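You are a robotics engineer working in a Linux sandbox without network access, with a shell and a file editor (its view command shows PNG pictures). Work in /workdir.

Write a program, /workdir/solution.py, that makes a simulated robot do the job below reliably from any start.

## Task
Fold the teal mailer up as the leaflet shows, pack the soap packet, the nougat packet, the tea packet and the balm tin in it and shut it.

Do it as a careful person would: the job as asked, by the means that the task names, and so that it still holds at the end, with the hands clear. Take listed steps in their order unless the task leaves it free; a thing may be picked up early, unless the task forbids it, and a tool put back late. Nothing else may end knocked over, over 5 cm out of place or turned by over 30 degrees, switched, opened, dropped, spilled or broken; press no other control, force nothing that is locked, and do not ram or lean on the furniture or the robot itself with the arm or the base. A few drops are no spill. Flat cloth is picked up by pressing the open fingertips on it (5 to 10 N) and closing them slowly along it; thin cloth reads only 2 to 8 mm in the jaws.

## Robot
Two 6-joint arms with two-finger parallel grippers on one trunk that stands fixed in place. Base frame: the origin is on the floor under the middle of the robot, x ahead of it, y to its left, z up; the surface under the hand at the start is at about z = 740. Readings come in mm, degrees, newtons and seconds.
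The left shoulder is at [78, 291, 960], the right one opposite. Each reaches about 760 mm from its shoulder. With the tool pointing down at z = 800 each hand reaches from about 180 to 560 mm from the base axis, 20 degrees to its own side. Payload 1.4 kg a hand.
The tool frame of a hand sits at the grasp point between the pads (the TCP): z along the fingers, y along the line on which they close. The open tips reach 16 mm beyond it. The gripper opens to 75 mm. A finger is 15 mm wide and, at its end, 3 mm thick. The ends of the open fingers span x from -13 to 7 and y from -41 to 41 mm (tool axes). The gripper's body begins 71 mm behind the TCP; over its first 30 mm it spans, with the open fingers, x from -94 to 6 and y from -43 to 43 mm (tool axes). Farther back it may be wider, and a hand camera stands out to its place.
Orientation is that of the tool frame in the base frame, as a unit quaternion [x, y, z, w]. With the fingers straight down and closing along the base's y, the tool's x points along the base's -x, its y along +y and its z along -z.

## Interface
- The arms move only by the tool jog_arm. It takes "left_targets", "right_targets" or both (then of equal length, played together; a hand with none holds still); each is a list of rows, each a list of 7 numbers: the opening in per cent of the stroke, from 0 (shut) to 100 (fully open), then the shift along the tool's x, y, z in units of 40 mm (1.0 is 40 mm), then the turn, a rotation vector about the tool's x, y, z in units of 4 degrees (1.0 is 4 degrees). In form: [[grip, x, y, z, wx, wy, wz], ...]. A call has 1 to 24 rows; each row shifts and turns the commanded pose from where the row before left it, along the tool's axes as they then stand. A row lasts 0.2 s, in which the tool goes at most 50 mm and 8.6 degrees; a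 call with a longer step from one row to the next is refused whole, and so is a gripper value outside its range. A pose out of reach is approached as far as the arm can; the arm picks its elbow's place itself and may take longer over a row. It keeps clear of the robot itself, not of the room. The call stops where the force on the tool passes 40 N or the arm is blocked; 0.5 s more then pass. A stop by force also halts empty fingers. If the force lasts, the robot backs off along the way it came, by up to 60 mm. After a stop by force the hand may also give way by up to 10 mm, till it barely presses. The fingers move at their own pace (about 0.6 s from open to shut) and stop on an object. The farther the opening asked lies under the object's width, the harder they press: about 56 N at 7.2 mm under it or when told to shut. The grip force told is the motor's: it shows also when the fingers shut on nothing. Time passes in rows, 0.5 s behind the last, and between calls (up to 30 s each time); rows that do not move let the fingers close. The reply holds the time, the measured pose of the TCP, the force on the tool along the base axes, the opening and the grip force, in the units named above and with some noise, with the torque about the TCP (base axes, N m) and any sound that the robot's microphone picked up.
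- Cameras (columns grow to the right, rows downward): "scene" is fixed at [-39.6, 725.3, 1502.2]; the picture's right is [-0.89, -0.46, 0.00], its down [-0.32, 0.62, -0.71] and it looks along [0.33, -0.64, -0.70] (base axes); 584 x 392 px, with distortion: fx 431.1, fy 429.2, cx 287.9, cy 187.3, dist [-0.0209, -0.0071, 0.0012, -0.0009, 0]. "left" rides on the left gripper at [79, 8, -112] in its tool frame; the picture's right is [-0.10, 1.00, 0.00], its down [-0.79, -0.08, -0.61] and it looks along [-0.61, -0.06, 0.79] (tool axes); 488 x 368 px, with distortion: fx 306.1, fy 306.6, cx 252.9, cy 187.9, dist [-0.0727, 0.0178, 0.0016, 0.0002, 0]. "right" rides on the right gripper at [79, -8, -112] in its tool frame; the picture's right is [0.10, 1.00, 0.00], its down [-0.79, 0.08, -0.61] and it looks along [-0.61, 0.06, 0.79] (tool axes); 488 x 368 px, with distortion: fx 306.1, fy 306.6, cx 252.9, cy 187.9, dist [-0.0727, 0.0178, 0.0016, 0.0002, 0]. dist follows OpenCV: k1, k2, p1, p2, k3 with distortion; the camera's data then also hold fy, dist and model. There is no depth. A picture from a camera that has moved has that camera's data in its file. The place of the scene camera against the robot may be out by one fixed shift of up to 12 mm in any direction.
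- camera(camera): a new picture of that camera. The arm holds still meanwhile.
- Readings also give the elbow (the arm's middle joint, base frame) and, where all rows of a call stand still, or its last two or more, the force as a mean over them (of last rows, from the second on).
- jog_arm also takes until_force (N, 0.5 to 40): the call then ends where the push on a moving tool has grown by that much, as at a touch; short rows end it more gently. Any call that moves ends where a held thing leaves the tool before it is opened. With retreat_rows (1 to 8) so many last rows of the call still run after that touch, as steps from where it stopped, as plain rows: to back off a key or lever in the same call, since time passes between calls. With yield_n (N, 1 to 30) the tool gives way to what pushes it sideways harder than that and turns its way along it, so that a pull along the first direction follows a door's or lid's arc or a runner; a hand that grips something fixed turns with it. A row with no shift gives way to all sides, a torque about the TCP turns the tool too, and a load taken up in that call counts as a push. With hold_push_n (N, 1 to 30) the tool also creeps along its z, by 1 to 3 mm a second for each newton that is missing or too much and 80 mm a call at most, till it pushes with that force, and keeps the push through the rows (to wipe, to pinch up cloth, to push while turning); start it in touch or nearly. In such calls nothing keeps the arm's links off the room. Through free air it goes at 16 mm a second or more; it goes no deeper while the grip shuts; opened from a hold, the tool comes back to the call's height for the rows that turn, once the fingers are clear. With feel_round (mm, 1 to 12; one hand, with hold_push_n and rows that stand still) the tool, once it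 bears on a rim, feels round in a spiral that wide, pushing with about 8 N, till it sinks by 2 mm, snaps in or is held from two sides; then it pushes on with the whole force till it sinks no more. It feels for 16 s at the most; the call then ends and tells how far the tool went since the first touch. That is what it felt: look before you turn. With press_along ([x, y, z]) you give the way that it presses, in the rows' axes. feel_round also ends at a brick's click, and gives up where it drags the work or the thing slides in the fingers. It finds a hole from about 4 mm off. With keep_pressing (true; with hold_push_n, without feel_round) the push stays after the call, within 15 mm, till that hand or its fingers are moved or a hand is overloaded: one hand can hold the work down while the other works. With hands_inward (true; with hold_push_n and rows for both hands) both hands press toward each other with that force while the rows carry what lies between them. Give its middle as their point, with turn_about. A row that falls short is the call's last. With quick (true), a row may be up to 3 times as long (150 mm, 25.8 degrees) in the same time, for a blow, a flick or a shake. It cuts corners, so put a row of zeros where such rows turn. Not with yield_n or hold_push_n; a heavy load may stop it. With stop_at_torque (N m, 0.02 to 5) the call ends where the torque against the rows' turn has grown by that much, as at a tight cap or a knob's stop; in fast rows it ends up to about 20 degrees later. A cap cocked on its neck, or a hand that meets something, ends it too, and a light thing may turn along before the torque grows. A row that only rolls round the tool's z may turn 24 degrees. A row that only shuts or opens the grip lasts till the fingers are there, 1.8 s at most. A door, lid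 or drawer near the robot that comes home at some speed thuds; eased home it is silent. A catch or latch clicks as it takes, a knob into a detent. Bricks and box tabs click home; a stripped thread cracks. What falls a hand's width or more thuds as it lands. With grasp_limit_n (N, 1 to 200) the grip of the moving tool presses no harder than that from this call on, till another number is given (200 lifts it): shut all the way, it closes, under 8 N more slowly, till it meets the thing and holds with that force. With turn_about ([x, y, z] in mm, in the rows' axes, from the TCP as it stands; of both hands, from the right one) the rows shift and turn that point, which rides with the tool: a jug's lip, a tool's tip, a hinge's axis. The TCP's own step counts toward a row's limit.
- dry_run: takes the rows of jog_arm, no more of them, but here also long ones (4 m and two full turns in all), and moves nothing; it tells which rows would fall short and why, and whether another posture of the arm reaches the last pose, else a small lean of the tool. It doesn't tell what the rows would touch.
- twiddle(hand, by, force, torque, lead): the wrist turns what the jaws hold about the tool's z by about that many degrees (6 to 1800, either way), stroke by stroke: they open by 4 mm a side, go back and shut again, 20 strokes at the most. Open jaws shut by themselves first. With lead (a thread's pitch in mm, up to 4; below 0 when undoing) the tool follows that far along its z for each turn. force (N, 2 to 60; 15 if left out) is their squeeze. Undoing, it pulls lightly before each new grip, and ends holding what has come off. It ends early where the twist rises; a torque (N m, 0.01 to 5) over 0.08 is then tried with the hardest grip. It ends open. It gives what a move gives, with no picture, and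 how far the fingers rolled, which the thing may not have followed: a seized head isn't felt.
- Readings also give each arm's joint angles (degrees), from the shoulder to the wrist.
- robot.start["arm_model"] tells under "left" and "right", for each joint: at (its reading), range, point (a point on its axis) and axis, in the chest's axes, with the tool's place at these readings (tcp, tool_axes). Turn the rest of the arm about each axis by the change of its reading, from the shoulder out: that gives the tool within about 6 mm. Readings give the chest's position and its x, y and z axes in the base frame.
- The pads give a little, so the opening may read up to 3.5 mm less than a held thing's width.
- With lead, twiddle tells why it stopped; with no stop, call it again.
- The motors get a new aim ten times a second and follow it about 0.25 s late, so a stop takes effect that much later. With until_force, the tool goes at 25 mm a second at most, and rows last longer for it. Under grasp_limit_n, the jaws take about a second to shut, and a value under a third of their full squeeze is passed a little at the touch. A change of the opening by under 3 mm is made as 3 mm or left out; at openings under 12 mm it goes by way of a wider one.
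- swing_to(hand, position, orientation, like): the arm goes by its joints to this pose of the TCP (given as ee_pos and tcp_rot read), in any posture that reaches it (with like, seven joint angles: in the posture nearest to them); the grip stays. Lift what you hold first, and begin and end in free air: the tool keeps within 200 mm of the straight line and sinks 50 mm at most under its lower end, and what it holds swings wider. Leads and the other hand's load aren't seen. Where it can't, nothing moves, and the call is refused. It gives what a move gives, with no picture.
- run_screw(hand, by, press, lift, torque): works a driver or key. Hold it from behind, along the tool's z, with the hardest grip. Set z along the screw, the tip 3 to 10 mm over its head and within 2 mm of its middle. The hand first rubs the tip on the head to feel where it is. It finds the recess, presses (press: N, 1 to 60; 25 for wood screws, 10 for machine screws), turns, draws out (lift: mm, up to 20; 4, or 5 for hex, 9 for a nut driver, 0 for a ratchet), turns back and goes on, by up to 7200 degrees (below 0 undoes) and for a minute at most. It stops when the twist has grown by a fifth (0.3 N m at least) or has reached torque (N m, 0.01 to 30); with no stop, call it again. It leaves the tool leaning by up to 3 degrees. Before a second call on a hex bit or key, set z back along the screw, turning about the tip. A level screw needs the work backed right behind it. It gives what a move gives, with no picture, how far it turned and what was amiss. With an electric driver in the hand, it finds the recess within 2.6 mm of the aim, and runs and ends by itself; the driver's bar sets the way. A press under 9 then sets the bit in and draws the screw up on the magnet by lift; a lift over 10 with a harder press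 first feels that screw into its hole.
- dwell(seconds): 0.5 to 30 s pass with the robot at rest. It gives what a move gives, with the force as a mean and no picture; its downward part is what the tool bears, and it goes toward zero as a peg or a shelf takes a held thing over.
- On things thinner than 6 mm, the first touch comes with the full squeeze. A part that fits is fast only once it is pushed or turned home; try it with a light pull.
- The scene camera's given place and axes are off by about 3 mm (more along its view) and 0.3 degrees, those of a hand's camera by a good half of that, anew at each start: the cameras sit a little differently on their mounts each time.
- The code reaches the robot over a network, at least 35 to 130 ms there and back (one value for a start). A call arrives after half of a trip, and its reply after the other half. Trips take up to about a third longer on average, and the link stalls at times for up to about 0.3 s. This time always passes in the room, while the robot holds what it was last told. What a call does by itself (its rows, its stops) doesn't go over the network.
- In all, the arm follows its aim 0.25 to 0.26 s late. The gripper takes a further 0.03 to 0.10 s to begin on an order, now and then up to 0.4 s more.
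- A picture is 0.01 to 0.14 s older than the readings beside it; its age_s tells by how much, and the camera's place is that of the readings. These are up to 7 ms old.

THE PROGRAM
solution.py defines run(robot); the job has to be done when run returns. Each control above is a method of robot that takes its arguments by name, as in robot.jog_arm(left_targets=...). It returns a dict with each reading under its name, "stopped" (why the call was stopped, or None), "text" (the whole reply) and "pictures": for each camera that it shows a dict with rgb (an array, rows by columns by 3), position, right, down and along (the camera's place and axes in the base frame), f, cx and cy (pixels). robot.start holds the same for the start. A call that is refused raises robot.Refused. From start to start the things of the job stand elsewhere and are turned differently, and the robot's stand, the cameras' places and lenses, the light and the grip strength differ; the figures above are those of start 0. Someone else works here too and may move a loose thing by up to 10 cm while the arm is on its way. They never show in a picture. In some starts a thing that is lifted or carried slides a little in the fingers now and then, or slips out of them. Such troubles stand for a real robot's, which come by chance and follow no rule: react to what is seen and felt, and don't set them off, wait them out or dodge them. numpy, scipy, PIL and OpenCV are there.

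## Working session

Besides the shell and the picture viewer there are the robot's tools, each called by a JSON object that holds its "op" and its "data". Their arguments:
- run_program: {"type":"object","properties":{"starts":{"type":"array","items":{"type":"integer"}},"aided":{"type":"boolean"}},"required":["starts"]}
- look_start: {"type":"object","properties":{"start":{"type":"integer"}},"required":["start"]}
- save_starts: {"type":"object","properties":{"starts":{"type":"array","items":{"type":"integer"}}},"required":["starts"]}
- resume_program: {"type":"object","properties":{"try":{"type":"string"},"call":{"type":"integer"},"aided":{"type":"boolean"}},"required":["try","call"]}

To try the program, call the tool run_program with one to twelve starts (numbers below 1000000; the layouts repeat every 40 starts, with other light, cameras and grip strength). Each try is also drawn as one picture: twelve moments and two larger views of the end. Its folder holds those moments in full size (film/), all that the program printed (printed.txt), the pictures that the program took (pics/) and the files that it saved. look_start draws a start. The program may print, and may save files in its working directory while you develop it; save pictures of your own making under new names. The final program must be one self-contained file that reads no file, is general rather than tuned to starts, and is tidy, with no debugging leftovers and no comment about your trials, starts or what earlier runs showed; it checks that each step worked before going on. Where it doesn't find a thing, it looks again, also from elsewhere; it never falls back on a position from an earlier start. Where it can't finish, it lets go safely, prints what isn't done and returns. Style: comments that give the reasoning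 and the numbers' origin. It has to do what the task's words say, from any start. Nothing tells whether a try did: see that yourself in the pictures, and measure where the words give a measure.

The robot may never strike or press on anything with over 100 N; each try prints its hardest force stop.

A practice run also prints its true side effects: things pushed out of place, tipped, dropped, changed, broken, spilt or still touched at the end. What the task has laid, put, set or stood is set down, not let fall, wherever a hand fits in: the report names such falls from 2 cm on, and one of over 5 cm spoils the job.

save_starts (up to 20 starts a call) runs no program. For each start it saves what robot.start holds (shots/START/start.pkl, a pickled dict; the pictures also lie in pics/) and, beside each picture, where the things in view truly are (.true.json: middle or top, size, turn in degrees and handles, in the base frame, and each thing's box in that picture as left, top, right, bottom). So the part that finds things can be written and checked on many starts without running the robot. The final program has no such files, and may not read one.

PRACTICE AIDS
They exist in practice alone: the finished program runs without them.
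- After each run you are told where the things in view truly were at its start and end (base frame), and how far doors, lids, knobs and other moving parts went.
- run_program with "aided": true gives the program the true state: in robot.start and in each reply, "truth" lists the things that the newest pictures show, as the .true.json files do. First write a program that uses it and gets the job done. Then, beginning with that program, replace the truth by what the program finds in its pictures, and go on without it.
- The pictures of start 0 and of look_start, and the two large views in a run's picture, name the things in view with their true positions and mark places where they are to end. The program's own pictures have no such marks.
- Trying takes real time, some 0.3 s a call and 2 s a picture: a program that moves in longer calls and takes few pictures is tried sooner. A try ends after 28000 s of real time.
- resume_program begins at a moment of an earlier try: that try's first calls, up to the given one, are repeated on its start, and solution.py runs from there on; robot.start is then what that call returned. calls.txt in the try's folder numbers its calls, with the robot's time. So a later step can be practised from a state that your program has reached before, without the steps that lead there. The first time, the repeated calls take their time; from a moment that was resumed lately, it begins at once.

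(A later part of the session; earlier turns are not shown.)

```bash
cd /workdir && cat src/e_model.py src/f_fold.py
```

```text
# ------------------------------------------------------- the jointed mailer

def mirrored(polygon):
    return [(-x, y) for x, y in polygon[::-1]]


def whole(half):
    return half + mirrored([p for p in half if p[0]])


def build_panels():
    """Each panel: its parent, a point of its crease, the direction from it to its parent,
    and its anticlockwise outline on the flat blank."""
    panels = {
        "floor": (None, (0, 0), 0, whole([(98.3, -56.4), (98.3, 56.4)])),
        "front": ("floor", (0, -56.4), 90, whole([(0, -104.5), (7, -107.5), (10.5, -114.6), (95, -114.6), (95, -56.4)])),
        "back": ("floor", (0, 56.4), -90, whole([(95, 56.4), (95, 114.6)])),
        "lid": ("back", (0, 114.6), -90, whole([(87.2, 114.6), (87.2, 224.3)])),
        "tuck": ("lid", (0, 224.3), -90,
                 whole([(81.9, 224.3), (81.9, 256), (78.6, 266.4), (72, 272.6), (62, 275.8)]))}
    ear = [(95, 60), (146.5, 60), (146.5, 97.6), (122, 110.5), (95, 112.5)]
    right = {
        "front ear": ("front", 95, [(x, -y) for x, y in ear[::-1]]),
        "back ear": ("back", 95, ear),
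        "outer": ("floor", 98.3, [(98.3, -57.9), (156.3, -57.9), (156.3, 57.9), (98.3, 57.9)]),
        "top": ("outer", 156.3, [(156.3, -57.9), (163, -54), (163, 54), (156.3, 57.9)]),
        "inner": ("top", 163, [(163, -54), (218.8, -50.9), (218.8, 50.9), (163, 54)]),
        "wing": ("lid", 87.2, [(87.2, 117), (99.5, 120.8), (112, 130), (125.5, 147.6), (135, 164.2),
                               (135, 200.4), (87.2, 216.6)])}
    for name, (parent, x, outline) in right.items():
        for side, sign in ((LEFT, -1), (RIGHT, 1)):
            panels[f"{side} {name}"] = (f"{side} {parent}" if parent in right else parent, (sign * x, 0),
                                        90 + 90 * sign, outline if sign > 0 else mirrored(outline))
    return {name: (parent, np.array([*at, CARD / 2]), inward, np.array(outline, float))
            for name, (parent, at, inward, outline) in panels.items()}


PANELS = build_panels()


def panel_poses(angles):
    """For each panel, the motion that takes it from the flat blank to its folded place."""
    poses = {}
    for name, (parent, at, inward, _) in PANELS.items():
        rot = turn((-sind(inward), cosd(inward), 0), angles.get(name, 0.0))
        poses[name] = poses.get(parent, np.eye(4)) @ pose(at - rot @ at, rot)
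    return poses
# ----------------------------------------------------------------- folding

UP = np.array([0.0, 0.0, 1.0])


def level(degrees):
    return np.array([cosd(degrees), sind(degrees), 0.0])


def other(hand):
    return RIGHT if hand == LEFT else LEFT


class Crease:
    """A point on a crease of the blank lying on the table, the direction from its flap to
    the panel that the flap folds onto, and the flap's length."""

    def __init__(self, x, y, inward, length):
        self.point, self.inward, self.length = np.array([x, y, 0.0]), inward, length

    def arc(self, radius, angle):
        """The point of the flap's underside at this radius when it is folded by `angle`."""
        across, out = level(self.inward), CARD / 2
        return (self.point + UP * out + radius * (UP * sind(angle) - across * cosd(angle))
                - out * (UP * cosd(angle) + across * sind(angle)))

    def normal(self, angle):
        """The direction in which the flap moves at that angle."""
        return UP * cosd(angle) + level(self.inward) * sind(angle)


class Folder:
    """Hand movements on the mailer, given in its frame."""

    def __init__(self, rig):
        self.rig = rig
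        self.box = np.eye(4)

    def at(self, point, rot, jaw=0.0):
        """The tool pose that puts the fingertips (or the one `jaw` mm along the tool's y) on a point."""
        return self.box @ pose(np.asarray(point, float) - rot @ (0, jaw, TIP), rot)

    def own(self, hand, point, rot, jaw=0.0):
        """The same for figures given for the right hand, mirrored across the box for the left."""
        if hand == RIGHT:
            return self.at(point, rot, jaw)
        return self.at(np.multiply(point, (-1, 1, 1)), rot * np.outer((-1, 1, 1), (1, -1, 1)), -jaw)

    def way(self, hand, direction):
        return self.box[:3, :3] @ np.multiply(direction, (1 if hand == RIGHT else -1, 1, 1))

    def tip(self, hand, jaw=0.0):
        return apply(inv(self.box) @ self.rig.where(hand), (0, jaw, TIP))

    def choose(self, hand, options, path_of):
        """Of several ways to hold the hand, the one that keeps farthest from the joints' limits."""
        scores = [self.rig.ease(hand, path_of(option)) for option in options]
        if max(scores) < 0:
            raise Trouble(f"the {hand} arm can't reach the mailer there")
        return options[int(np.argmax(scores))]

    def park(self, *hands):
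        self.rig.travel({h: pose((230, 400 * self.rig.arms[h].side, 1000), hand_down(0)) for h in hands})

    def rise(self, hand, by=70.0):
        aim = self.rig.aim[hand]
        self.rig.play({hand: [aim] + self.rig.steps(aim, [shifted(aim, UP * by)], 25)})

    def press(self, hand, target, force, jaw=0.0):
        """Come down on a pose from 12 mm above, slowly as the table is hard, and lean on it."""
        rig = self.rig
        rows = rig.steps(rig.aim[hand], [shifted(target, UP * 12)], 25)
        rows += rig.steps(rows[-1], [target], 4)
        pushes = [np.zeros(3)] * len(rows) + [(0, 0, -f, jaw) for f in np.linspace(3, force, 5)]
        rig.play({hand: rows + [target] * 6}, pushes={hand: pushes})

    def hold(self, hand, point, lean, toward, force=15.0):
        """Pin the card down with shut fingertips."""
        def target(heading):
            return self.at((*point, CARD + 3 * sind(lean)), hand_down(heading, lean, toward))

        heading = self.choose(hand, (toward + 90, toward - 90), lambda h: [target(h)])
        self.rig.travel({hand: shifted(target(heading), UP * 80)}, {hand: 0})
        self.press(hand, target(heading), force)
        note('hold', self.tip(hand), self.rig.force(hand))

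    def prise_path(self, crease, heading, pitch=0.0):
        across = level(crease.inward)
        jaw = np.sign(hand_down(heading)[:, 1] @ across) / 2
        inside = (STROKE - crease.length) * 0.55

        def rolled(angle, width):
            rot = turn(np.cross(UP, across), angle) @ hand_down(heading, pitch, heading)
            return self.at(crease.point + across * inside + UP * CARD, rot, jaw * width)

        return rolled, jaw, crease.length + inside

    def prise(self, hand, crease, roll=45.0, pitches=(0, 15)):
        """Lift a flap off the table. No fingertip gets under flat card, so one finger presses beside
        the crease while the other squeezes the flap's edge, and the hand rolls about the first."""
        rig = self.rig

        def path(option):
            rolled, _, width = self.prise_path(crease, *option)
            return [rolled(0, STROKE), rolled(roll, width)]

        option = self.choose(hand, [(crease.inward + s, p) for s in (90, -90) for p in pitches], path)
        rolled, jaw, width = self.prise_path(crease, *option)
        flat, force = -2.5, 26.0        # the outer finger stands on the table, a card's thickness lower
        inward = self.box[:3, :3] @ level(crease.inward)
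        rig.travel({hand: shifted(rolled(flat, STROKE), UP * 60)}, {hand: STROKE})
        self.press(hand, rolled(flat, STROKE), force, 0.55 * jaw * STROKE)
        # A steady squeeze would slide the pressing finger over the crease before the flap is steep
        # enough to stop it, so the jaws close to set widths, by their least step as the roll goes on.
        first = crease.length + 7
        gaps = np.r_[np.linspace(STROKE, first, 4)[1:], [first] * 3]
        rig.play({hand: [rolled(flat, g) for g in gaps]}, {hand: gaps},
                 {hand: [(*(4 * inward - force * UP), 0.6 * jaw * first)]})
        note('prise', option, 'caught', rig.gap(hand), rig.reading[hand + '_grasp_force'], self.tip(hand, -jaw * first))
        angles = np.r_[np.arange(flat, roll, 2.5), [roll] * 3]
        gaps = first - 3.1 * np.searchsorted((-5, 17, 32), angles)
        rig.play({hand: [rolled(a, g + 5) for a, g in zip(angles, gaps)]}, {hand: gaps},
                 {hand: [(*(4 * inward - force * UP), 1.1 * jaw * width)]})
        kept = rig.reading[hand + "_grasp_force"]
        note('  kept', rig.gap(hand), gaps[-1], kept)
        rig.play({hand: [rolled(roll, width)] * 3}, {hand: width + 3},
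                 {hand: [(0, 0, -f, jaw * width) for f in (force, force / 2, 0)]})
        rig.move(hand, shifted(rolled(roll * 0.8, width), UP * 25), shifted(rolled(roll / 3, width), UP * 75), pace=20)
        note('  off')
        return kept > 3

    def back_wall(self, hand, bend=142.0):
        rig, holder = self.rig, other(hand)
        back = Crease(0, 56.4, -90, 58)

        def mark(point, lean):
            return self.own(hand, point, hand_down(180, lean, -90))

        self.hold(holder, (0, -32), 54, 90, 20)
        scoop = [mark((0, 292, 64), 55), mark((0, 292, 14), 55), mark((0, 290, 4), 55), mark((0, 262, 4), 55)]
        lift = [mark((0, y, z), 57) for y, z in ((258, 30), (245, 80), (205, 125), (160, 150), (115, 140), (88, 95))]
        sweep = [(mark(back.arc(50, a), np.interp(a, (80, 120, 145), (55, 38, 30))), self.way(hand, back.normal(a)))
                 for a in np.linspace(80, bend, 7)]
        rig.travel({hand: scoop[0]}, {hand: 0})
        rig.move(hand, scoop[1], pace=20)
        rig.move(hand, *scoop[2:], pace=5)
        note('under', self.tip(hand))
        rig.move(hand, *lift, pace=12)
        push = rig.drive(hand, sweep, 3, 8)
        rig.robot.dwell(seconds=8)
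        rig.back_off(hand, [p for p, _ in sweep[-3::-2]] + [mark((0, 110, 75), 55), mark((70, 135, 205), 55)], push)
        self.rise(holder, 15)
        rig.move(holder, shifted(rig.aim[holder], self.box[:3, :3] @ (0, -90, 70)))
        note('off')
```

```bash
cd /workdir && cat src/g_walls.py dev.py
```

```text
def rolled_hand(roll, pitch=0.0, toward=180.0):
    """Jaws along the box's x and the gripper's back to the lid; the fingertips are pitched toward
    the lid, which keeps the body off it, and then swung by `roll` toward the middle of the box."""
    return rz(toward - 180) @ ry(roll) @ hand_down(90, pitch, 90)


class Builder(Folder):
    """The steps done with the front wall toward the robot. Each hand works on its own side;
    figures are given for the right one and mirrored for the left."""

    def carry(self, hand, goal, lid=85.0):
        """Take the blank by the top of its standing lid and set it down at `goal`."""
        rig, start = self.rig, self.box
        grasp = inv(start) @ self.own(hand, Crease(35, 56.4, -90, 219).arc(160, lid), hand_down(180, 45, 180))
        clear = grasp @ pose((0, 0, -45))
        way = [shifted(blend(start, goal, s), UP * up) @ grasp for s, up in ((0, 35), (0.33, 35), (0.67, 35), (1, 35))]
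        above = shifted(start @ clear, UP * 50)
        rig.travel({hand: above}, {hand: STROKE})
        rig.move(hand, start @ grasp, pace=15)
        rig.grip(hand, 0)
        note('gripped', rig.gap(hand))
        rig.move(hand, *way, pace=12, spin=4)
        rig.settle(hand, way[-1])
        note('carried')
        rig.move(hand, shifted(rig.aim[hand], UP * -35), pace=8)
        rig.grip(hand, STROKE)
        rig.move(hand, goal @ grasp @ pose((0, 0, -130)), pace=20)
        self.box = goal
        note('put')

    def stand_by(self, hand, rot, opening):
        """Turn the hand where it can't touch the standing lid."""
        self.rig.travel({hand: self.own(hand, (200, -70, 150), rot)}, {hand: opening})

    def pin(self, hand, point=(0, 1), gap=44.0, pitch=42.0, tilt=0.0, heading=178.0):
        """Press the floor down from the side. Two spread fingertips also keep it from turning."""
        rot, (x, y) = rx(tilt) @ hand_down(heading, pitch, heading), point
        self.stand_by(hand, rot, gap)
        self.rig.move(hand, self.own(hand, (x + 60, -12, 100), rot), self.own(hand, (x + 10, y / 2, 50), rot))
        self.press(hand, self.own(hand, (x, y, CARD + 5), rot), 28)
        note('pin', self.tip(hand), self.rig.force(hand))

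    def pin_upright(self, hand):
        """Press the floor down from above, clear of a raised side wall."""
        rot = rolled_hand(10, 30)
        self.stand_by(hand, rot, 0)
        self.rig.move(hand, self.own(hand, (10, -30, 125), rot), self.own(hand, (10, -5, 45), rot))
        self.press(hand, self.own(hand, (10, 0, CARD + 4), rot), 18)
        note('pin', self.tip(hand), self.rig.force(hand))

    def unpin(self, hand):
        rig = self.rig
        rig.play({hand: [rig.aim[hand]] * 2})
        rig.move(hand, *(shifted(rig.aim[hand], self.way(hand, by)) for by in ((10, -5, 50), (40, -15, 95), (170, -50, 120))),
                 pace=30)

    def front_wall(self, hand, bend=140.0):
        rig, x, gap = self.rig, 18, 30
        front = Crease(x, -56.4, 90, 58.2)

        def mark(point, lean):
            return self.own(hand, point, rx(lean) @ hand_down(180, 42, 180), gap / 2)

        scoop = [mark((x, -126, 50), 30), mark((x, -124, 18), 33), mark((x, -122, 10), 35), mark((x, -103, 10), 35)]
        sweep = [(mark(front.arc(47, a), 40), self.way(hand, front.normal(a))) for a in np.linspace(24, bend, 15)]
        self.pin(other(hand), (22, 20), 0, 47, 10, 180)
        rig.travel({hand: scoop[0]}, {hand: gap})
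        rig.move(hand, scoop[1], pace=20)
        rig.move(hand, *scoop[2:], pace=5)
        note('under', self.tip(hand, -rig.arms[hand].side * gap / 2))
        push = rig.drive(hand, sweep, 1.5, 10, -rig.arms[hand].side * gap / 2)
        note("held"); rig.robot.dwell(seconds=8)
        rig.back_off(hand, [p for p, _ in sweep[-3:-9:-2]] + [mark((x + 20, -95, 90), 30)], push)
        self.unpin(other(hand))
        note('off')

    def ear(self, hand, end, bend=140.0):
        """Swing the ear of the back (end = 1) or front wall (-1) into the box."""
        rig = self.rig

        def mark(radius, angle, behind):
            x = radius * cosd(angle) + behind * sind(angle)
            y = behind * cosd(angle) - radius * sind(angle)
            toward = np.interp(angle, (0, 90, 140), (175, 152, 142) if end > 0 else (160, 155, 155))
            return self.own(hand, (95 + x, end * (57 + y), 32), rolled_hand(52, 0, toward))

        start = [mark(75, 0, 28 if end > 0 else 45), mark(39, 0, 30)]
        sweep = [(mark(39, a, np.interp(a, (100, 140), (9, 5))), self.way(hand, (-sind(a), -end * cosd(a), 0)))
                 for a in np.linspace(0, bend, 11)]
        rig.travel({hand: shifted(start[0], UP * 50)}, {hand: 0})
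        rig.move(hand, *start, pace=20)
        push = rig.drive(hand, sweep, 0.5, 5)
        note("held"); rig.robot.dwell(seconds=4)
        rig.back_off(hand, [p for p, _ in sweep[-3:-7:-2]] + [shifted(sweep[-5][0], self.way(hand, (60, 0, 50)))], push)
        note('off')

    def prise_side(self, hand, roll=45):
        side = 1 if hand == RIGHT else -1
        return self.prise(hand, Crease(163 * side, 3, 90 + 90 * side, 54), roll, pitches=(25,))

    def square(self, hand, heading=3.0):
        """Lay the fingers' slanted backs on two ears and draw them together: the long walls stand up."""
        rig, rot = self.rig, hand_down(heading, 41, heading + 180)
        self.stand_by(hand, rot, 72)
        rig.move(hand, self.own(hand, (80, -5, 125), rot))
        self.press(hand, self.own(hand, (80, -3, 64), rot), 12)
        note('rails', self.tip(hand))
        gaps = np.linspace(72, 42, 8)
        rig.play({hand: [self.own(hand, (80, -3, z), rot) for z in np.linspace(64, 58, 8)]}, {hand: gaps},
                 {hand: [(0, 0, -14)]})
        note('square', self.tip(hand), rig.force(hand))

    def side_pose(self, hand, x, z, gap, roll):
        """The hand astride a side wall, with its outer fingertip at x, z."""
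        return self.own(hand, (x, -10, z), rolled_hand(roll, 32), -gap / 2)

    def side_path(self, hand, keys, pace, push=(0, 0, 0)):
        keys = np.array(keys, float)
        rows = [keys[0]]
        for a, b in zip(keys, keys[1:]):
            count = int(np.ceil(np.abs(b - a).max() / pace))
            rows += [a + (b - a) * (i + 1) / count for i in range(count)]
        self.rig.play({hand: [self.side_pose(hand, *row) for row in rows]}, {hand: [row[2] for row in rows]},
                      {hand: [self.way(hand, push)]})
        note('   ', keys[-1], self.tip(hand, self.rig.arms[hand].side * self.rig.gap(hand) / 2).round(), self.rig.gap(hand))

    def outer_wall(self, hand):
        """Get under the prised inner wall and on to the outer wall, and stand that up."""
        self.rig.travel({hand: self.side_pose(hand, 236, 60, 0, 54)}, {hand: 0})
        self.side_path(hand, [(236, 60, 0, 54), (234, 14, 0, 54)], 15)
        self.side_path(hand, [(234, 14, 0, 54), (230, 5, 0, 54), (206, 5, 0, 54)], 5)
        # Along this arc the flap doesn't slide on the finger, and the lowest crease has the most leverage.
        arc = [(101 + 104 * cosd(a), 104 * sind(a), 0, 54) for a in np.linspace(3, 100, 10)]
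        self.side_path(hand, arc, 8)
        self.side_path(hand, arc[:-5:-1] + [(190, 70, 0, 54)], 15)

    def inner_wall(self, hand):
        """Roll the inner wall over the ears and pinch it against the outer wall."""
        rig, gap, jaw = self.rig, 27, -self.rig.arms[hand].side * 27 / 2

        def mark(angle):
            roll = np.interp(angle, (115, 150, 190), (54, 40, 15))
            x, z = 98.3 + 20 * cosd(angle) + 1.5 * sind(angle), 59.5 + 20 * sind(angle) - 1.5 * cosd(angle)
            return (self.own(hand, (x, -10, z), rolled_hand(roll, 32), gap / 2),
                    self.way(hand, (-sind(angle), 0, cosd(angle))))

        rig.travel({hand: self.side_pose(hand, 235, 60, gap, 54)}, {hand: gap})
        self.side_path(hand, [(235, 60, gap, 54), (200, 45, gap, 54)], 15)
        self.side_path(hand, [(200, 45, gap, 54), (175, 42, gap, 54), (150, 42, gap, 54), (130, 50, gap, 54), (112, 55, gap, 54)], 6)
        rig.drive(hand, [mark(a) for a in np.arange(110, 195, 12)], 2, 9, jaw)
        note('top')
        self.side_path(hand, [(103, 49, gap, 15), (101, 40, gap, 0)], 3, (0, 0, -3))
        self.side_path(hand, [(101, 40, gap, 0), (101, 28, gap, 0)], 3, (0, 0, -3))
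        self.side_path(hand, [(101, 28, gap, 0), (101, 17, gap, 0)], 3, (0, 0, -2))
        clicks = rig.clicks
        # The tabs jam on the floor unless the inner finger lifts them, which a small roll does.
        for roll in (0, 4, 8):
            rig.play({hand: [self.side_pose(hand, 100, 16, 10, roll)] * (3 if roll else 6)}, {hand: 0})
            note('pinched', roll, rig.gap(hand), self.tip(hand))
            if rig.gap(hand) < 12.5:
                break
        for _ in range(3):
            self.side_path(hand, [(101.5, 16, 13, 0), (101.5, 30, 13, 0)], 5)
            rig.play({hand: [self.side_pose(hand, 100, 30, 10, -1)] * 4}, {hand: 0})
            note('again', rig.gap(hand))
            # A light pinch sliding down the wall draws the tabs into their slots.
            rig.play({hand: [rig.aim[hand]] * 3}, grasp_limit_n=4)
            note('light', rig.gap(hand))
            rig.play({hand: [self.side_pose(hand, 100, z, 10, roll) for z, roll in zip(np.linspace(29, 11, 12), (0, -2, -2, 0) * 3)]},
                     pushes={hand: [(0, 0, -f) for f in (2, 4, 6)]})
            note('slid', self.tip(hand), rig.gap(hand))
            rig.play({hand: [self.side_pose(hand, 100, 14, 10, 0)] * 2}, grasp_limit_n=200)
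            if rig.clicks > clicks:
                break
        rig.play({hand: [rig.aim[hand]] * 4}, {hand: [13, 16, 22, 30]})
        self.rise(hand, 60)
        note('off')
        return rig.clicks - clicks

    def seat(self, hand):
        """Press a side wall's top with the fingers' backs: its tabs click home, and the box is held."""
        rig, rot = self.rig, hand_down(3, 41, 183)
        self.stand_by(hand, rot, 45)
        rig.move(hand, self.own(hand, (130, 0, 90), rot), self.own(hand, (75, 0, 85), rot), pace=20)
        self.press(hand, self.own(hand, (75, 0, 66), rot), 16)
        note('seat', self.tip(hand))

    def lift_off(self, hand):
        rig = self.rig
        rot, (x, y, _) = self.box[:3, :3].T @ rig.aim[hand][:3, :3], apply(inv(self.box) @ rig.aim[hand], (0, 0, TIP))
        rig.play({hand: [rig.aim[hand]] * 2})
        rig.move(hand, self.at((x, y - 10, 125), rot), self.at((-200 * rig.arms[hand].side, -70, 150), rot), pace=30)
"""dev harness: loads src/*.py into one namespace, logs, checkpoints"""
import glob,pickle,os,time,traceback
for _f in sorted(glob.glob('/workdir/src/*.py')): exec(compile(open(_f).read(),_f,'exec'))
np.set_printoptions(precision=1,suppress=True,linewidth=200)
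def log(*a,**k):
    with open('log.txt','a') as f: print(*a,file=f,**k)
SHORT={'front wall':'F','back wall':'B','lid':'lid','tuck flap':'T','left front ear':'lfe','right front ear':'rfe','left back ear':'lbe','right back ear':'rbe','left outer wall':'lo','left wall top':'lt','left inner wall':'li','right outer wall':'ro','right wall top':'rt','right inner wall':'ri','left lid wing':'lw','right lid wing':'rw'}
class Spy:
    def __init__(s,robot,n=0):
        s.robot=robot;s.Refused=robot.Refused;s.start=dict(robot.start);s.n=n;s.truth={};s.see(robot.start);s.t=0
    def see(s,r):
        s.truth={t['name']:t for t in r.get('truth',[])}
    def __getattr__(s,name):
        def call(**kw):
            r=getattr(s.robot,name)(**kw);s.n+=1;s.see(r);s.t=r.get('time',s.t)
            if r.get('stopped'): log('   #%d stopped: %s'%(s.n,r['stopped']))
            for l in r['text'].split('\n'):
                if any(w in l for w in('short','heard')): log('   #%d'%s.n,l[:200])
            return r
        return call
    def angles(s): return {v:s.truth['teal mailer '+k]['now'] for k,v in SHORT.items() if 'teal mailer '+k in s.truth}
    def state(s,only=None):
        m=s.truth.get('teal mailer');a=s.angles()
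        return ('' if only else '#%d '%s.n)+s.delta(dict(a,**(dict(x=m['centre'][0],y=m['centre'][1],yaw=m['yaw'],tilt=m['tilt']) if m else {})))
    seen={}
    def delta(s,a):
        ch={k:v for k,v in a.items() if abs(v-s.seen.get(k,0))>=1.5};s.seen.update(ch);return ' '.join(f'{k}={v:.0f}' for k,v in ch.items())
    def box(s):
        m=s.truth['teal mailer'];return pose([*m['centre'][:2],740],rz(m['yaw']))
def save(name,rig,**kw):
    d={k:v for k,v in rig.__dict__.items() if k!='robot'}
    pickle.dump(dict(rig=d,n=rig.robot.n,**kw),open(f'ck_{name}.pkl','wb'));log(f'== checkpoint {name} at call {rig.robot.n}')
def load(robot,run,name):
    d=pickle.load(open(glob.glob(f'/workdir/runs/{run}*/ck_{name}.pkl')[0],'rb'))
    rig=Rig.__new__(Rig);rig.__dict__.update(d['rig']);rig.robot=Spy(robot,d['n']);return rig,d
def tipT(B,p,R): return B@pose(np.array(p,float)-R@[0,0,TIP],R)
def tip(rig,h,B): return apply(inv(B)@rig.where(h),[0,0,TIP])
def shot(rig,*cams):
    for c in cams or ['scene']: rig.picture(c)
def relocate(rig,h,B):
    v=rig.picture(h);f=fit_camera(v,inv(B)@v.place,(30,20,12,8,5,3,3))
    Bn=v.place@inv(f[0]);p=apply(inv(Bn)@rig.where(h),[0,0,TIP]);w=apply(Bn,[p[0],p[1],0])
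    R=rz(yaw_of(Bn));return pose([*(w-R@[p[0],p[1],0])[:2],740],R)
def ptT(B,p,R,pt): return B@pose(np.array(p,float)-R@np.array(pt,float),R)
def ptat(rig,h,B,pt): return apply(inv(B)@rig.where(h),pt)
def leanof(rig,h,B):
    z=(inv(B)@rig.where(h))[:3,2];return np.degrees([np.arctan2(z[0],-z[2]),np.arctan2(z[1],-z[2])])
def segd(a0,a1,b0,b1):
    u=a1-a0;v=b1-b0;w=a0-b0
    a=(u*u).sum(-1)+1e-9;b=(u*v).sum(-1);c=(v*v).sum(-1)+1e-9;d=(u*w).sum(-1);e=(v*w).sum(-1)
    s=np.clip((b*e-c*d)/(a*c-b*b+1e-6),0,1);t=np.clip((b*s+e)/c,0,1);s=np.clip((b*t-d)/a,0,1)
    return np.linalg.norm(w+s[...,None]*u-t[...,None]*v,axis=-1)
CAPN=['motor','back','front','cam','brk','rail','f+','f-','g+','g-','fore','wrist','w2']
def capsules(arm,q,op):
    T,P,A=arm.chain(q);s=arm.side;o=op/2
    C=np.array([[-44,0,-170,-44,0,-110,34],[-80,-28,-87,-80,28,-87,17],[-10,-28,-87,-10,28,-87,17],[85,-8,-112,85,8,-112,24],[0,0,-110,70,0,-120,14],[-44,-45,-95,-44,45,-95,14],
     [0,o+2,12,0,o+12,-60,7],[0,-o-2,12,0,-o-12,-60,7],[0,o+2,12,-80,o+12,-58,7],[0,-o-2,12,-80,-o-12,-58,7]],float)
    return np.r_[apply(T,C[:,:3]),P[2:5]],np.r_[apply(T,C[:,3:6]),P[3:6]],np.r_[C[:,6],40,50,30]
def clearance(arms,q,op=(0,0)):
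    a0,a1,ra=capsules(arms[LEFT],q[0],op[0]);b0,b1,rb=capsules(arms[RIGHT],q[1],op[1])
    d=segd(a0[:,None],a1[:,None],b0[None],b1[None])-ra[:,None]-rb;i,j=np.unravel_index(d.argmin(),d.shape)
    return round(d.min()),CAPN[i],CAPN[j]
def offline(i=15):
    st=pickle.load(open(f'/workdir/shots/{i}/start.pkl','rb'));return {h:Arm(st,h) for h in HANDS}
def ik(arm,T,push=None):
    az=np.degrees(np.arctan2(T[1,3]-300*arm.side,T[0,3]-60));best=None
    for roll in (0,-80,80):
        c,q,m=arm.command_for(T,np.array([-az,30,90,60,90,roll]),push)
        if m<.5: return q
def guarded(f):
    def run(robot):
        t=time.time()
        try: f(robot)
        except Exception: log(traceback.format_exc()[-500:])
        log('wall %.0f'%(time.time()-t))
    return run
SPY=[None]
def note(*a,end=None): log(*a,'|',SPY[0].state(end) if SPY[0] else '',end=';  ' if end else None)
_load=load
def load(robot,run,name):
    rig,d=_load(robot,run,name);SPY[0]=rig.robot;return rig,d
def fresh(robot):
    SPY[0]=Spy(robot);return Rig(SPY[0])
def truebox(spy):
    m=spy.truth['teal mailer'];B=pose([*m['centre'][:2],740],rz(m['yaw']));P=[];Q=[]
    for k,t in spy.truth.items():
        for nm,x in(('left outer wall',-98.3),('right outer wall',98.3)):
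            if k.endswith(nm): P.append([x,0]);Q.append(t['pivot'][:2])
        for nm,y in(('front wall',-56.4),('back wall',56.4)):
            if k.endswith(nm): P.append([0,y]);Q.append(t['pivot'][:2])
    P=np.array(P+[[0,0]],float);Q=np.array(Q+[m['centre'][:2]])
    f=lambda x:np.r_[(P@rz(x[2])[:2,:2].T+x[:2]-Q).ravel(),x[2]-m['yaw']]
    x=least_squares(f,[*m['centre'][:2],m['yaw']]).x;return pose([x[0],x[1],740],rz(x[2]))
def cheat(F,off=(3.8,-.4,0)):
    F.rig.picture('scene');F.box=shifted(truebox(F.rig.robot),off);note('box',F.box[:2,3],round(yaw_of(F.box),1))
DEBUG=False
```

```bash
cd /workdir && cat src/c_view.py src/d_blank.py && cat solution.py && cat runs/063_start8/log.txt && cat last.sh two.py
```

```text
# ----------------------------------------------------------------- pictures

class View:
    """A picture with its camera's model."""

    def __init__(self, data, name):
        self.name = name
        self.rgb = np.asarray(data["rgb"])
        axes = np.array([data["right"], data["down"], data["along"]], float).T
        self.place = pose(data["position"], Rotation.from_matrix(axes).as_matrix())
        self.focal = np.array([data["f"], data.get("fy", data["f"])], float)
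        self.centre = np.array([data["cx"], data["cy"]], float)
        self.dist = np.array(data.get("dist", np.zeros(5)), float)
        r, g, b = cv2.split(cv2.GaussianBlur(self.rgb.astype(np.float32), (0, 0), 0.7))
        # Teal has much less red than green and blue, wood much more, and the grey robot
        # lies between; the 30 keeps the grain of dark pixels from counting as colour.
        self.cool = ((g + b) / 2 - r) / (r + g + b + 30)
        self.teal = self.cool > 0.07
        self.warm = (self.cool < -0.08) & (r > 70)

    def project(self, points, place=None):
        place = self.place if place is None else place
        local = (np.asarray(points, float) - place[:3, 3]) @ place[:3, :3]
        depth = np.maximum(local[..., 2], 1e-3)
        x, y = local[..., 0] / depth, local[..., 1] / depth
        k1, k2, p1, p2, k3 = self.dist
        r2 = np.minimum(x * x + y * y, 1.5)     # beyond the picture the polynomial folds back
        radial = 1 + r2 * (k1 + r2 * (k2 + r2 * k3))
        flat = np.stack([x * radial + 2 * p1 * x * y + p2 * (r2 + 2 * x * x),
                         y * radial + p1 * (r2 + 2 * y * y) + 2 * p2 * x * y], -1)
        return np.clip(flat * self.focal + self.centre, -1e4, 1e4)

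    def on_level(self, pixels, z):
        """Where the rays through these pixels meet the level plane at height z."""
        matrix = np.array([[self.focal[0], 0, self.centre[0]], [0, self.focal[1], self.centre[1]], [0, 0, 1]])
        flat = cv2.undistortPoints(np.asarray(pixels, float).reshape(-1, 1, 2), matrix, self.dist).reshape(-1, 2)
        rays = np.c_[flat, np.ones(len(flat))] @ self.place[:3, :3].T
        return self.place[:3, 3] + rays * ((z - self.place[2, 3]) / rays[:, 2])[:, None]

    @staticmethod
    def sample(image, pixels):
        pixels = np.asarray(pixels, np.float32)
        grid = pixels.reshape(-1, pixels.shape[-2], 2)
        values = cv2.remap(image.astype(np.float32), grid[..., 0], grid[..., 1], cv2.INTER_LINEAR)
        return values.reshape(pixels.shape[:-1] + image.shape[2:])
# ------------------------------------------------------------ the flat blank
# Box frame: origin on the table under the middle of the floor panel, x along the
# long side, y toward the lid, z up. All sizes were measured on the blank, in mm.

TABLE = 740.0
CARD = 3.0
HALF_OUTLINE = [
    (0, -104.5), (7, -107.5), (10.5, -114.6), (95, -114.6), (95, -112.8), (122, -110.6), (146.5, -97.6),
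    (146.5, -60), (146.5, -57.9), (156.3, -57.9), (163, -54), (218.8, -50.9), (218.8, 50.9), (163, 54),
    (156.3, 57.9), (146.5, 57.9), (146.5, 60), (146.5, 97.6), (122, 110.4), (95, 112.3), (95, 114.6), (87, 117),
    (99.5, 120.8), (112, 130), (125.5, 147.6), (135, 164.2), (135, 200.4), (87.2, 216.6), (87.2, 224.3),
    (81.9, 224.3), (81.9, 256), (78.6, 266.4), (72, 272.6), (62, 275.8), (0, 275.8)]
OUTLINE = np.array(HALF_OUTLINE + [(-x, y) for x, y in HALF_OUTLINE[-2:0:-1]], float)


def edge_points(polygon, spacing=4.0, shortest=8.0):
    """Points along an anticlockwise polygon's sides, with their outward normals."""
    points, normals = [], []
    for a, b in zip(polygon, np.roll(polygon, -1, 0)):
        length = np.linalg.norm(b - a)
        if length >= shortest:
            count = max(1, int(length / spacing))
            points += [a + (b - a) * (i + 0.5) / count for i in range(count)]
            normals += [np.array([b[1] - a[1], a[0] - b[0]]) / length] * count
    return np.array(points), np.array(normals)


def match_outline(view, place, reach):
    """Pair the blank's outline, seen from `place` (box frame), with the teal-to-wood edges within
    `reach` pixels. Gives the model points, the pixels found and the edges' normals there."""
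    flat, normal = edge_points(OUTLINE)
    # An edge that faces the camera shows the card's dark side, which ends on the table.
    facing = ((place[:2, 3] - flat) * normal).sum(1) > 0
    points = np.c_[flat, np.where(facing, 0, CARD)]
    pixels = view.project(points, place)
    along = view.project(points + np.c_[-normal[:, 1], normal[:, 0], 0 * facing], place) - pixels
    across = np.c_[along[:, 1], -along[:, 0]] / (np.linalg.norm(along, axis=1)[:, None] + 1e-9)
    outward = view.project(points + np.c_[normal, 0 * facing], place) - pixels
    across *= np.sign((outward * across).sum(1))[:, None]
    offsets = np.arange(-reach - 3, reach + 3.1, 0.5)
    lines = pixels[:, None] + across[:, None] * offsets[None, :, None]
    teal, warm, red = (view.sample(image, lines) for image in (view.teal, view.warm, view.rgb[..., 0]))
    rise = (red[:, 7:-5] - red[:, 5:-7]).clip(0) * (teal[:, :-12] > 0.5) * (warm[:, 12:] > 0.5)
    offsets = offsets[6:-6]
    score = rise / (1 + (offsets / reach) ** 2)
    weight = rise ** 2 * (np.abs(np.arange(len(offsets)) - score.argmax(1)[:, None]) <= 3)
    found = pixels + across * ((weight * offsets).sum(1) / (weight.sum(1) + 1e-9))[:, None]
    good = score.max(1) > 3
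    return points[good], found[good], across[good]


def edge_misses(view, place, matches):
    points, pixels, normals = matches
    return ((view.project(points, place) - pixels) * normals).sum(1)


def fit_camera(view, guess, reaches=(45, 45, 30, 30, 20, 12, 8, 5, 3, 3)):
    """The camera's pose over the flat blank, from its outline. An uncalibrated hand camera is
    mostly turned (up to 6 degrees, 35 pixels), so its position is held while the search is wide."""
    place = guess
    for reach in reaches:
        matches = match_outline(view, place, reach)
        if len(matches[0]) < 30:
            return None

        def moved(x, place=place):
            return pose(place[:3, 3] + x[:3], from_rotvec(x[3:] / 3.5) @ place[:3, :3])

        def misses(x):
            trial = moved(x)
            drift = (trial[:3, 3] - guess[:3, 3]) * (0.1 if reach > 10 else 0.02)
            return np.r_[edge_misses(view, trial, matches), drift]

        place = moved(least_squares(misses, np.zeros(6), loss="cauchy", f_scale=max(0.5, reach / 8)).x)
    if np.median(np.abs(edge_misses(view, place, matches))) > 0.6:
        return None
    return place, matches


def calibrate(rig, sightings, box):
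    """Fit both arms' joint offsets, the cameras' seats and the blank's pose to hand pictures of it.
    The priors are the stated errors: a degree at the shoulder, up to three at the wrist, 2 mm at a seat."""
    spread = np.tile(np.r_[0.8, 1.0, 1.5, 2.0, 2.0, 3.0, 1.2, 1.2, 2.0, 0.2, 0.2, 0.2], 2)
    notes = []
    for view, place, matches in sightings:
        # How firmly the picture fixes each way of moving the camera; edges are good to about half a
        # pixel but err together, and the arm's play adds about 1 mm and 0.25 degrees that no model has.
        base = edge_misses(view, place, matches)
        jac = np.array([edge_misses(view, place @ pose(d[:3], from_rotvec(d[3:])), matches) - base
                        for d in np.eye(6) * 0.01]).T / 0.01
        covariance = np.linalg.inv(jac.T @ jac / 1.5 ** 2 + 1e-4 * np.eye(6))
        covariance += np.diag([1.0] * 3 + [0.2] * 3) ** 2
        arm = rig.arms[view.name]
        notes.append((view, place, np.linalg.cholesky(np.linalg.inv(covariance)).T, view.q + arm.sag(view.q),
                      inv(arm.forward(view.q)) @ view.tool @ view.seat))

    def unpack(x):
        parts = {h: (p[:6], pose(p[6:9], from_rotvec(p[9:]))) for h, p in zip(HANDS, x[:24].reshape(2, 12))}
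        return parts, pose(box[:3, 3] + [x[24], x[25], 0], rz(x[26]) @ box[:3, :3])

    def misses(x):
        parts, trial = unpack(x)
        rows = [x[:24] / spread, x[24:] / (15, 15, 3)]
        for view, place, weight, q, seat in notes:
            offsets, mount = parts[view.name]
            slip = inv(trial @ place) @ rig.arms[view.name].forward(q + offsets) @ seat @ mount
            rows.append(weight @ np.r_[slip[:3, 3], rotvec(slip[:3, :3])])
        return np.concatenate(rows)

    fit = least_squares(misses, np.zeros(27), loss="soft_l1", f_scale=2.0)
    parts, box = unpack(fit.x)
    for hand, (offsets, mount) in parts.items():
        rig.arms[hand].offsets, rig.arms[hand].mount = offsets, mount
    for hand in HANDS:
        arm = rig.arms[hand]
        rig.aim[hand] = arm.error(rig.joints(hand)) @ rig.command[hand]
    return box, np.sqrt(np.mean(fit.fun[27:] ** 2))
import sys; sys.path.insert(0,'/workdir')
from dev import *
@guarded
def run(robot):
    rig,d=load(robot,'062','square');spy=rig.robot;F=Builder(rig);F.box=d['B']
    F.inner_wall(RIGHT);F.seat(RIGHT);assert rig.clicks;F.lift_off(LEFT);cheat(F);save('seat',rig,B=F.box)
    F.inner_wall(LEFT);F.seat(LEFT);F.lift_off(LEFT);F.lift_off(RIGHT);F.park(*HANDS);cheat(F);save('side2',rig,B=F.box)
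    [200.  45.  27.  54.] [201. -10.  47.] 26.9 | #235 B=85 lfe=77 rfe=80 lbe=69 lo=14 li=19 ro=33 ri=22 x=437 yaw=-90
    [112.  55.  27.  54.] [115. -10.  54.] 26.9 | #236 rfe=89 rbe=89 ro=88 rt=2
top | #245 ro=90 rt=71 ri=40
    [101.  40.  27.   0.] [98. -9. 44.] 26.9 | #246 rt=92 ri=43
    [101.  28.  27.   0.] [98. -8. 34.] 27.3 | #247 ri=54
    [101.  17.  27.   0.] [99. -6. 23.] 27.3 | #248 ri=62
pinched 0 8.6 [93.5 -5.7 23.9] | #249 rt=69 ri=111
    [101.5  30.   13.    0. ] [99. -9. 29.] 13.3 | #250 lbe=68 lo=16 rt=71 ri=103 tilt=2
again 8.6 | #251 lfe=75 lbe=66 rt=69 ri=111 x=435 y=-2
light 9.4 | #252 
   #253 heard: click, click
slid [ 96.8 -11.   14.1] 9.8 | #253 lfe=73 lbe=63 lo=14 rt=80 ri=101 tilt=0
off | #256 
seat [79.6 -3.1 56.7] | #259 rt=85 ri=95
box [438.1  -3.1] -91.4 | #262 F=88 B=86 T=10
== checkpoint seat at call 262
    [200.  45.  27.  54.] [-201.  -10.   47.] 27.3 | #264 
    [112.  55.  27.  54.] [-113.  -12.   51.] 27.3 | #265 
top | #274 
    [101.  40.  27.   0.] [-107.  -21.   32.] 27.3 | #275 lfe=75 rt=86
    [101.  28.  27.   0.] [-106.  -20.   21.] 27.3 | #276 
    [101.  17.  27.   0.] [-105.  -16.   14.] 27.3 | #277 lfe=80
pinched 0 2.0 [-93.9 -15.3  12.7] | #278 lfe=91 ri=93
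    [101.5  30.   13.    0. ] [-102.  -13.   26.] 13.3 | #279 lfe=83
again 2.0 | #280 lfe=90
light 2.7 | #281 
slid [-94.  -11.1  14.9] 2.7 | #282 F=91
    [101.5  30.   13.    0. ] [-104.  -10.   27.] 13.3 | #284 lfe=83
again 2.0 | #285 lfe=90 lbe=65 rt=88
light 2.7 | #286 
slid [-94.4  -9.8  14.6] 2.7 | #287 
    [101.5  30.   13.    0. ] [-103.  -11.   26.] 13.3 | #289 lfe=83
again 2.0 | #290 lfe=90
light 2.7 | #291 
slid [-94.5 -10.4  12.5] 3.1 | #292 
off | #295 lfe=83 ri=91
seat [-81.9  -3.3  49.4] | #298 
box [437.8  -3.4] -91.1 | #304 
== checkpoint side2 at call 304
wall 178
ls -d /workdir/runs/*|tail -1
import cv2,glob,sys,numpy as np
r=sorted(glob.glob('runs/*'))[-1] if len(sys.argv)<2 else glob.glob(f'runs/{sys.argv[1]}*')[0]
k=lambda p:int(p.split('/')[-1].split('_')[0])
f=sorted(glob.glob(r+'/pics/*right.png')+glob.glob(r+'/pics/*left.png'),key=k)[-1]
g=sorted(glob.glob(r+'/pics/*scene.png'),key=k)[-1]
a=cv2.resize(cv2.imread(f),None,fx=1.25,fy=1.25,interpolation=cv2.INTER_CUBIC);b=cv2.imread(g)[40:270,90:360];b=cv2.resize(b,(540,460),interpolation=cv2.INTER_CUBIC)
cv2.imwrite('v/a.png',np.hstack([a,b]))
```

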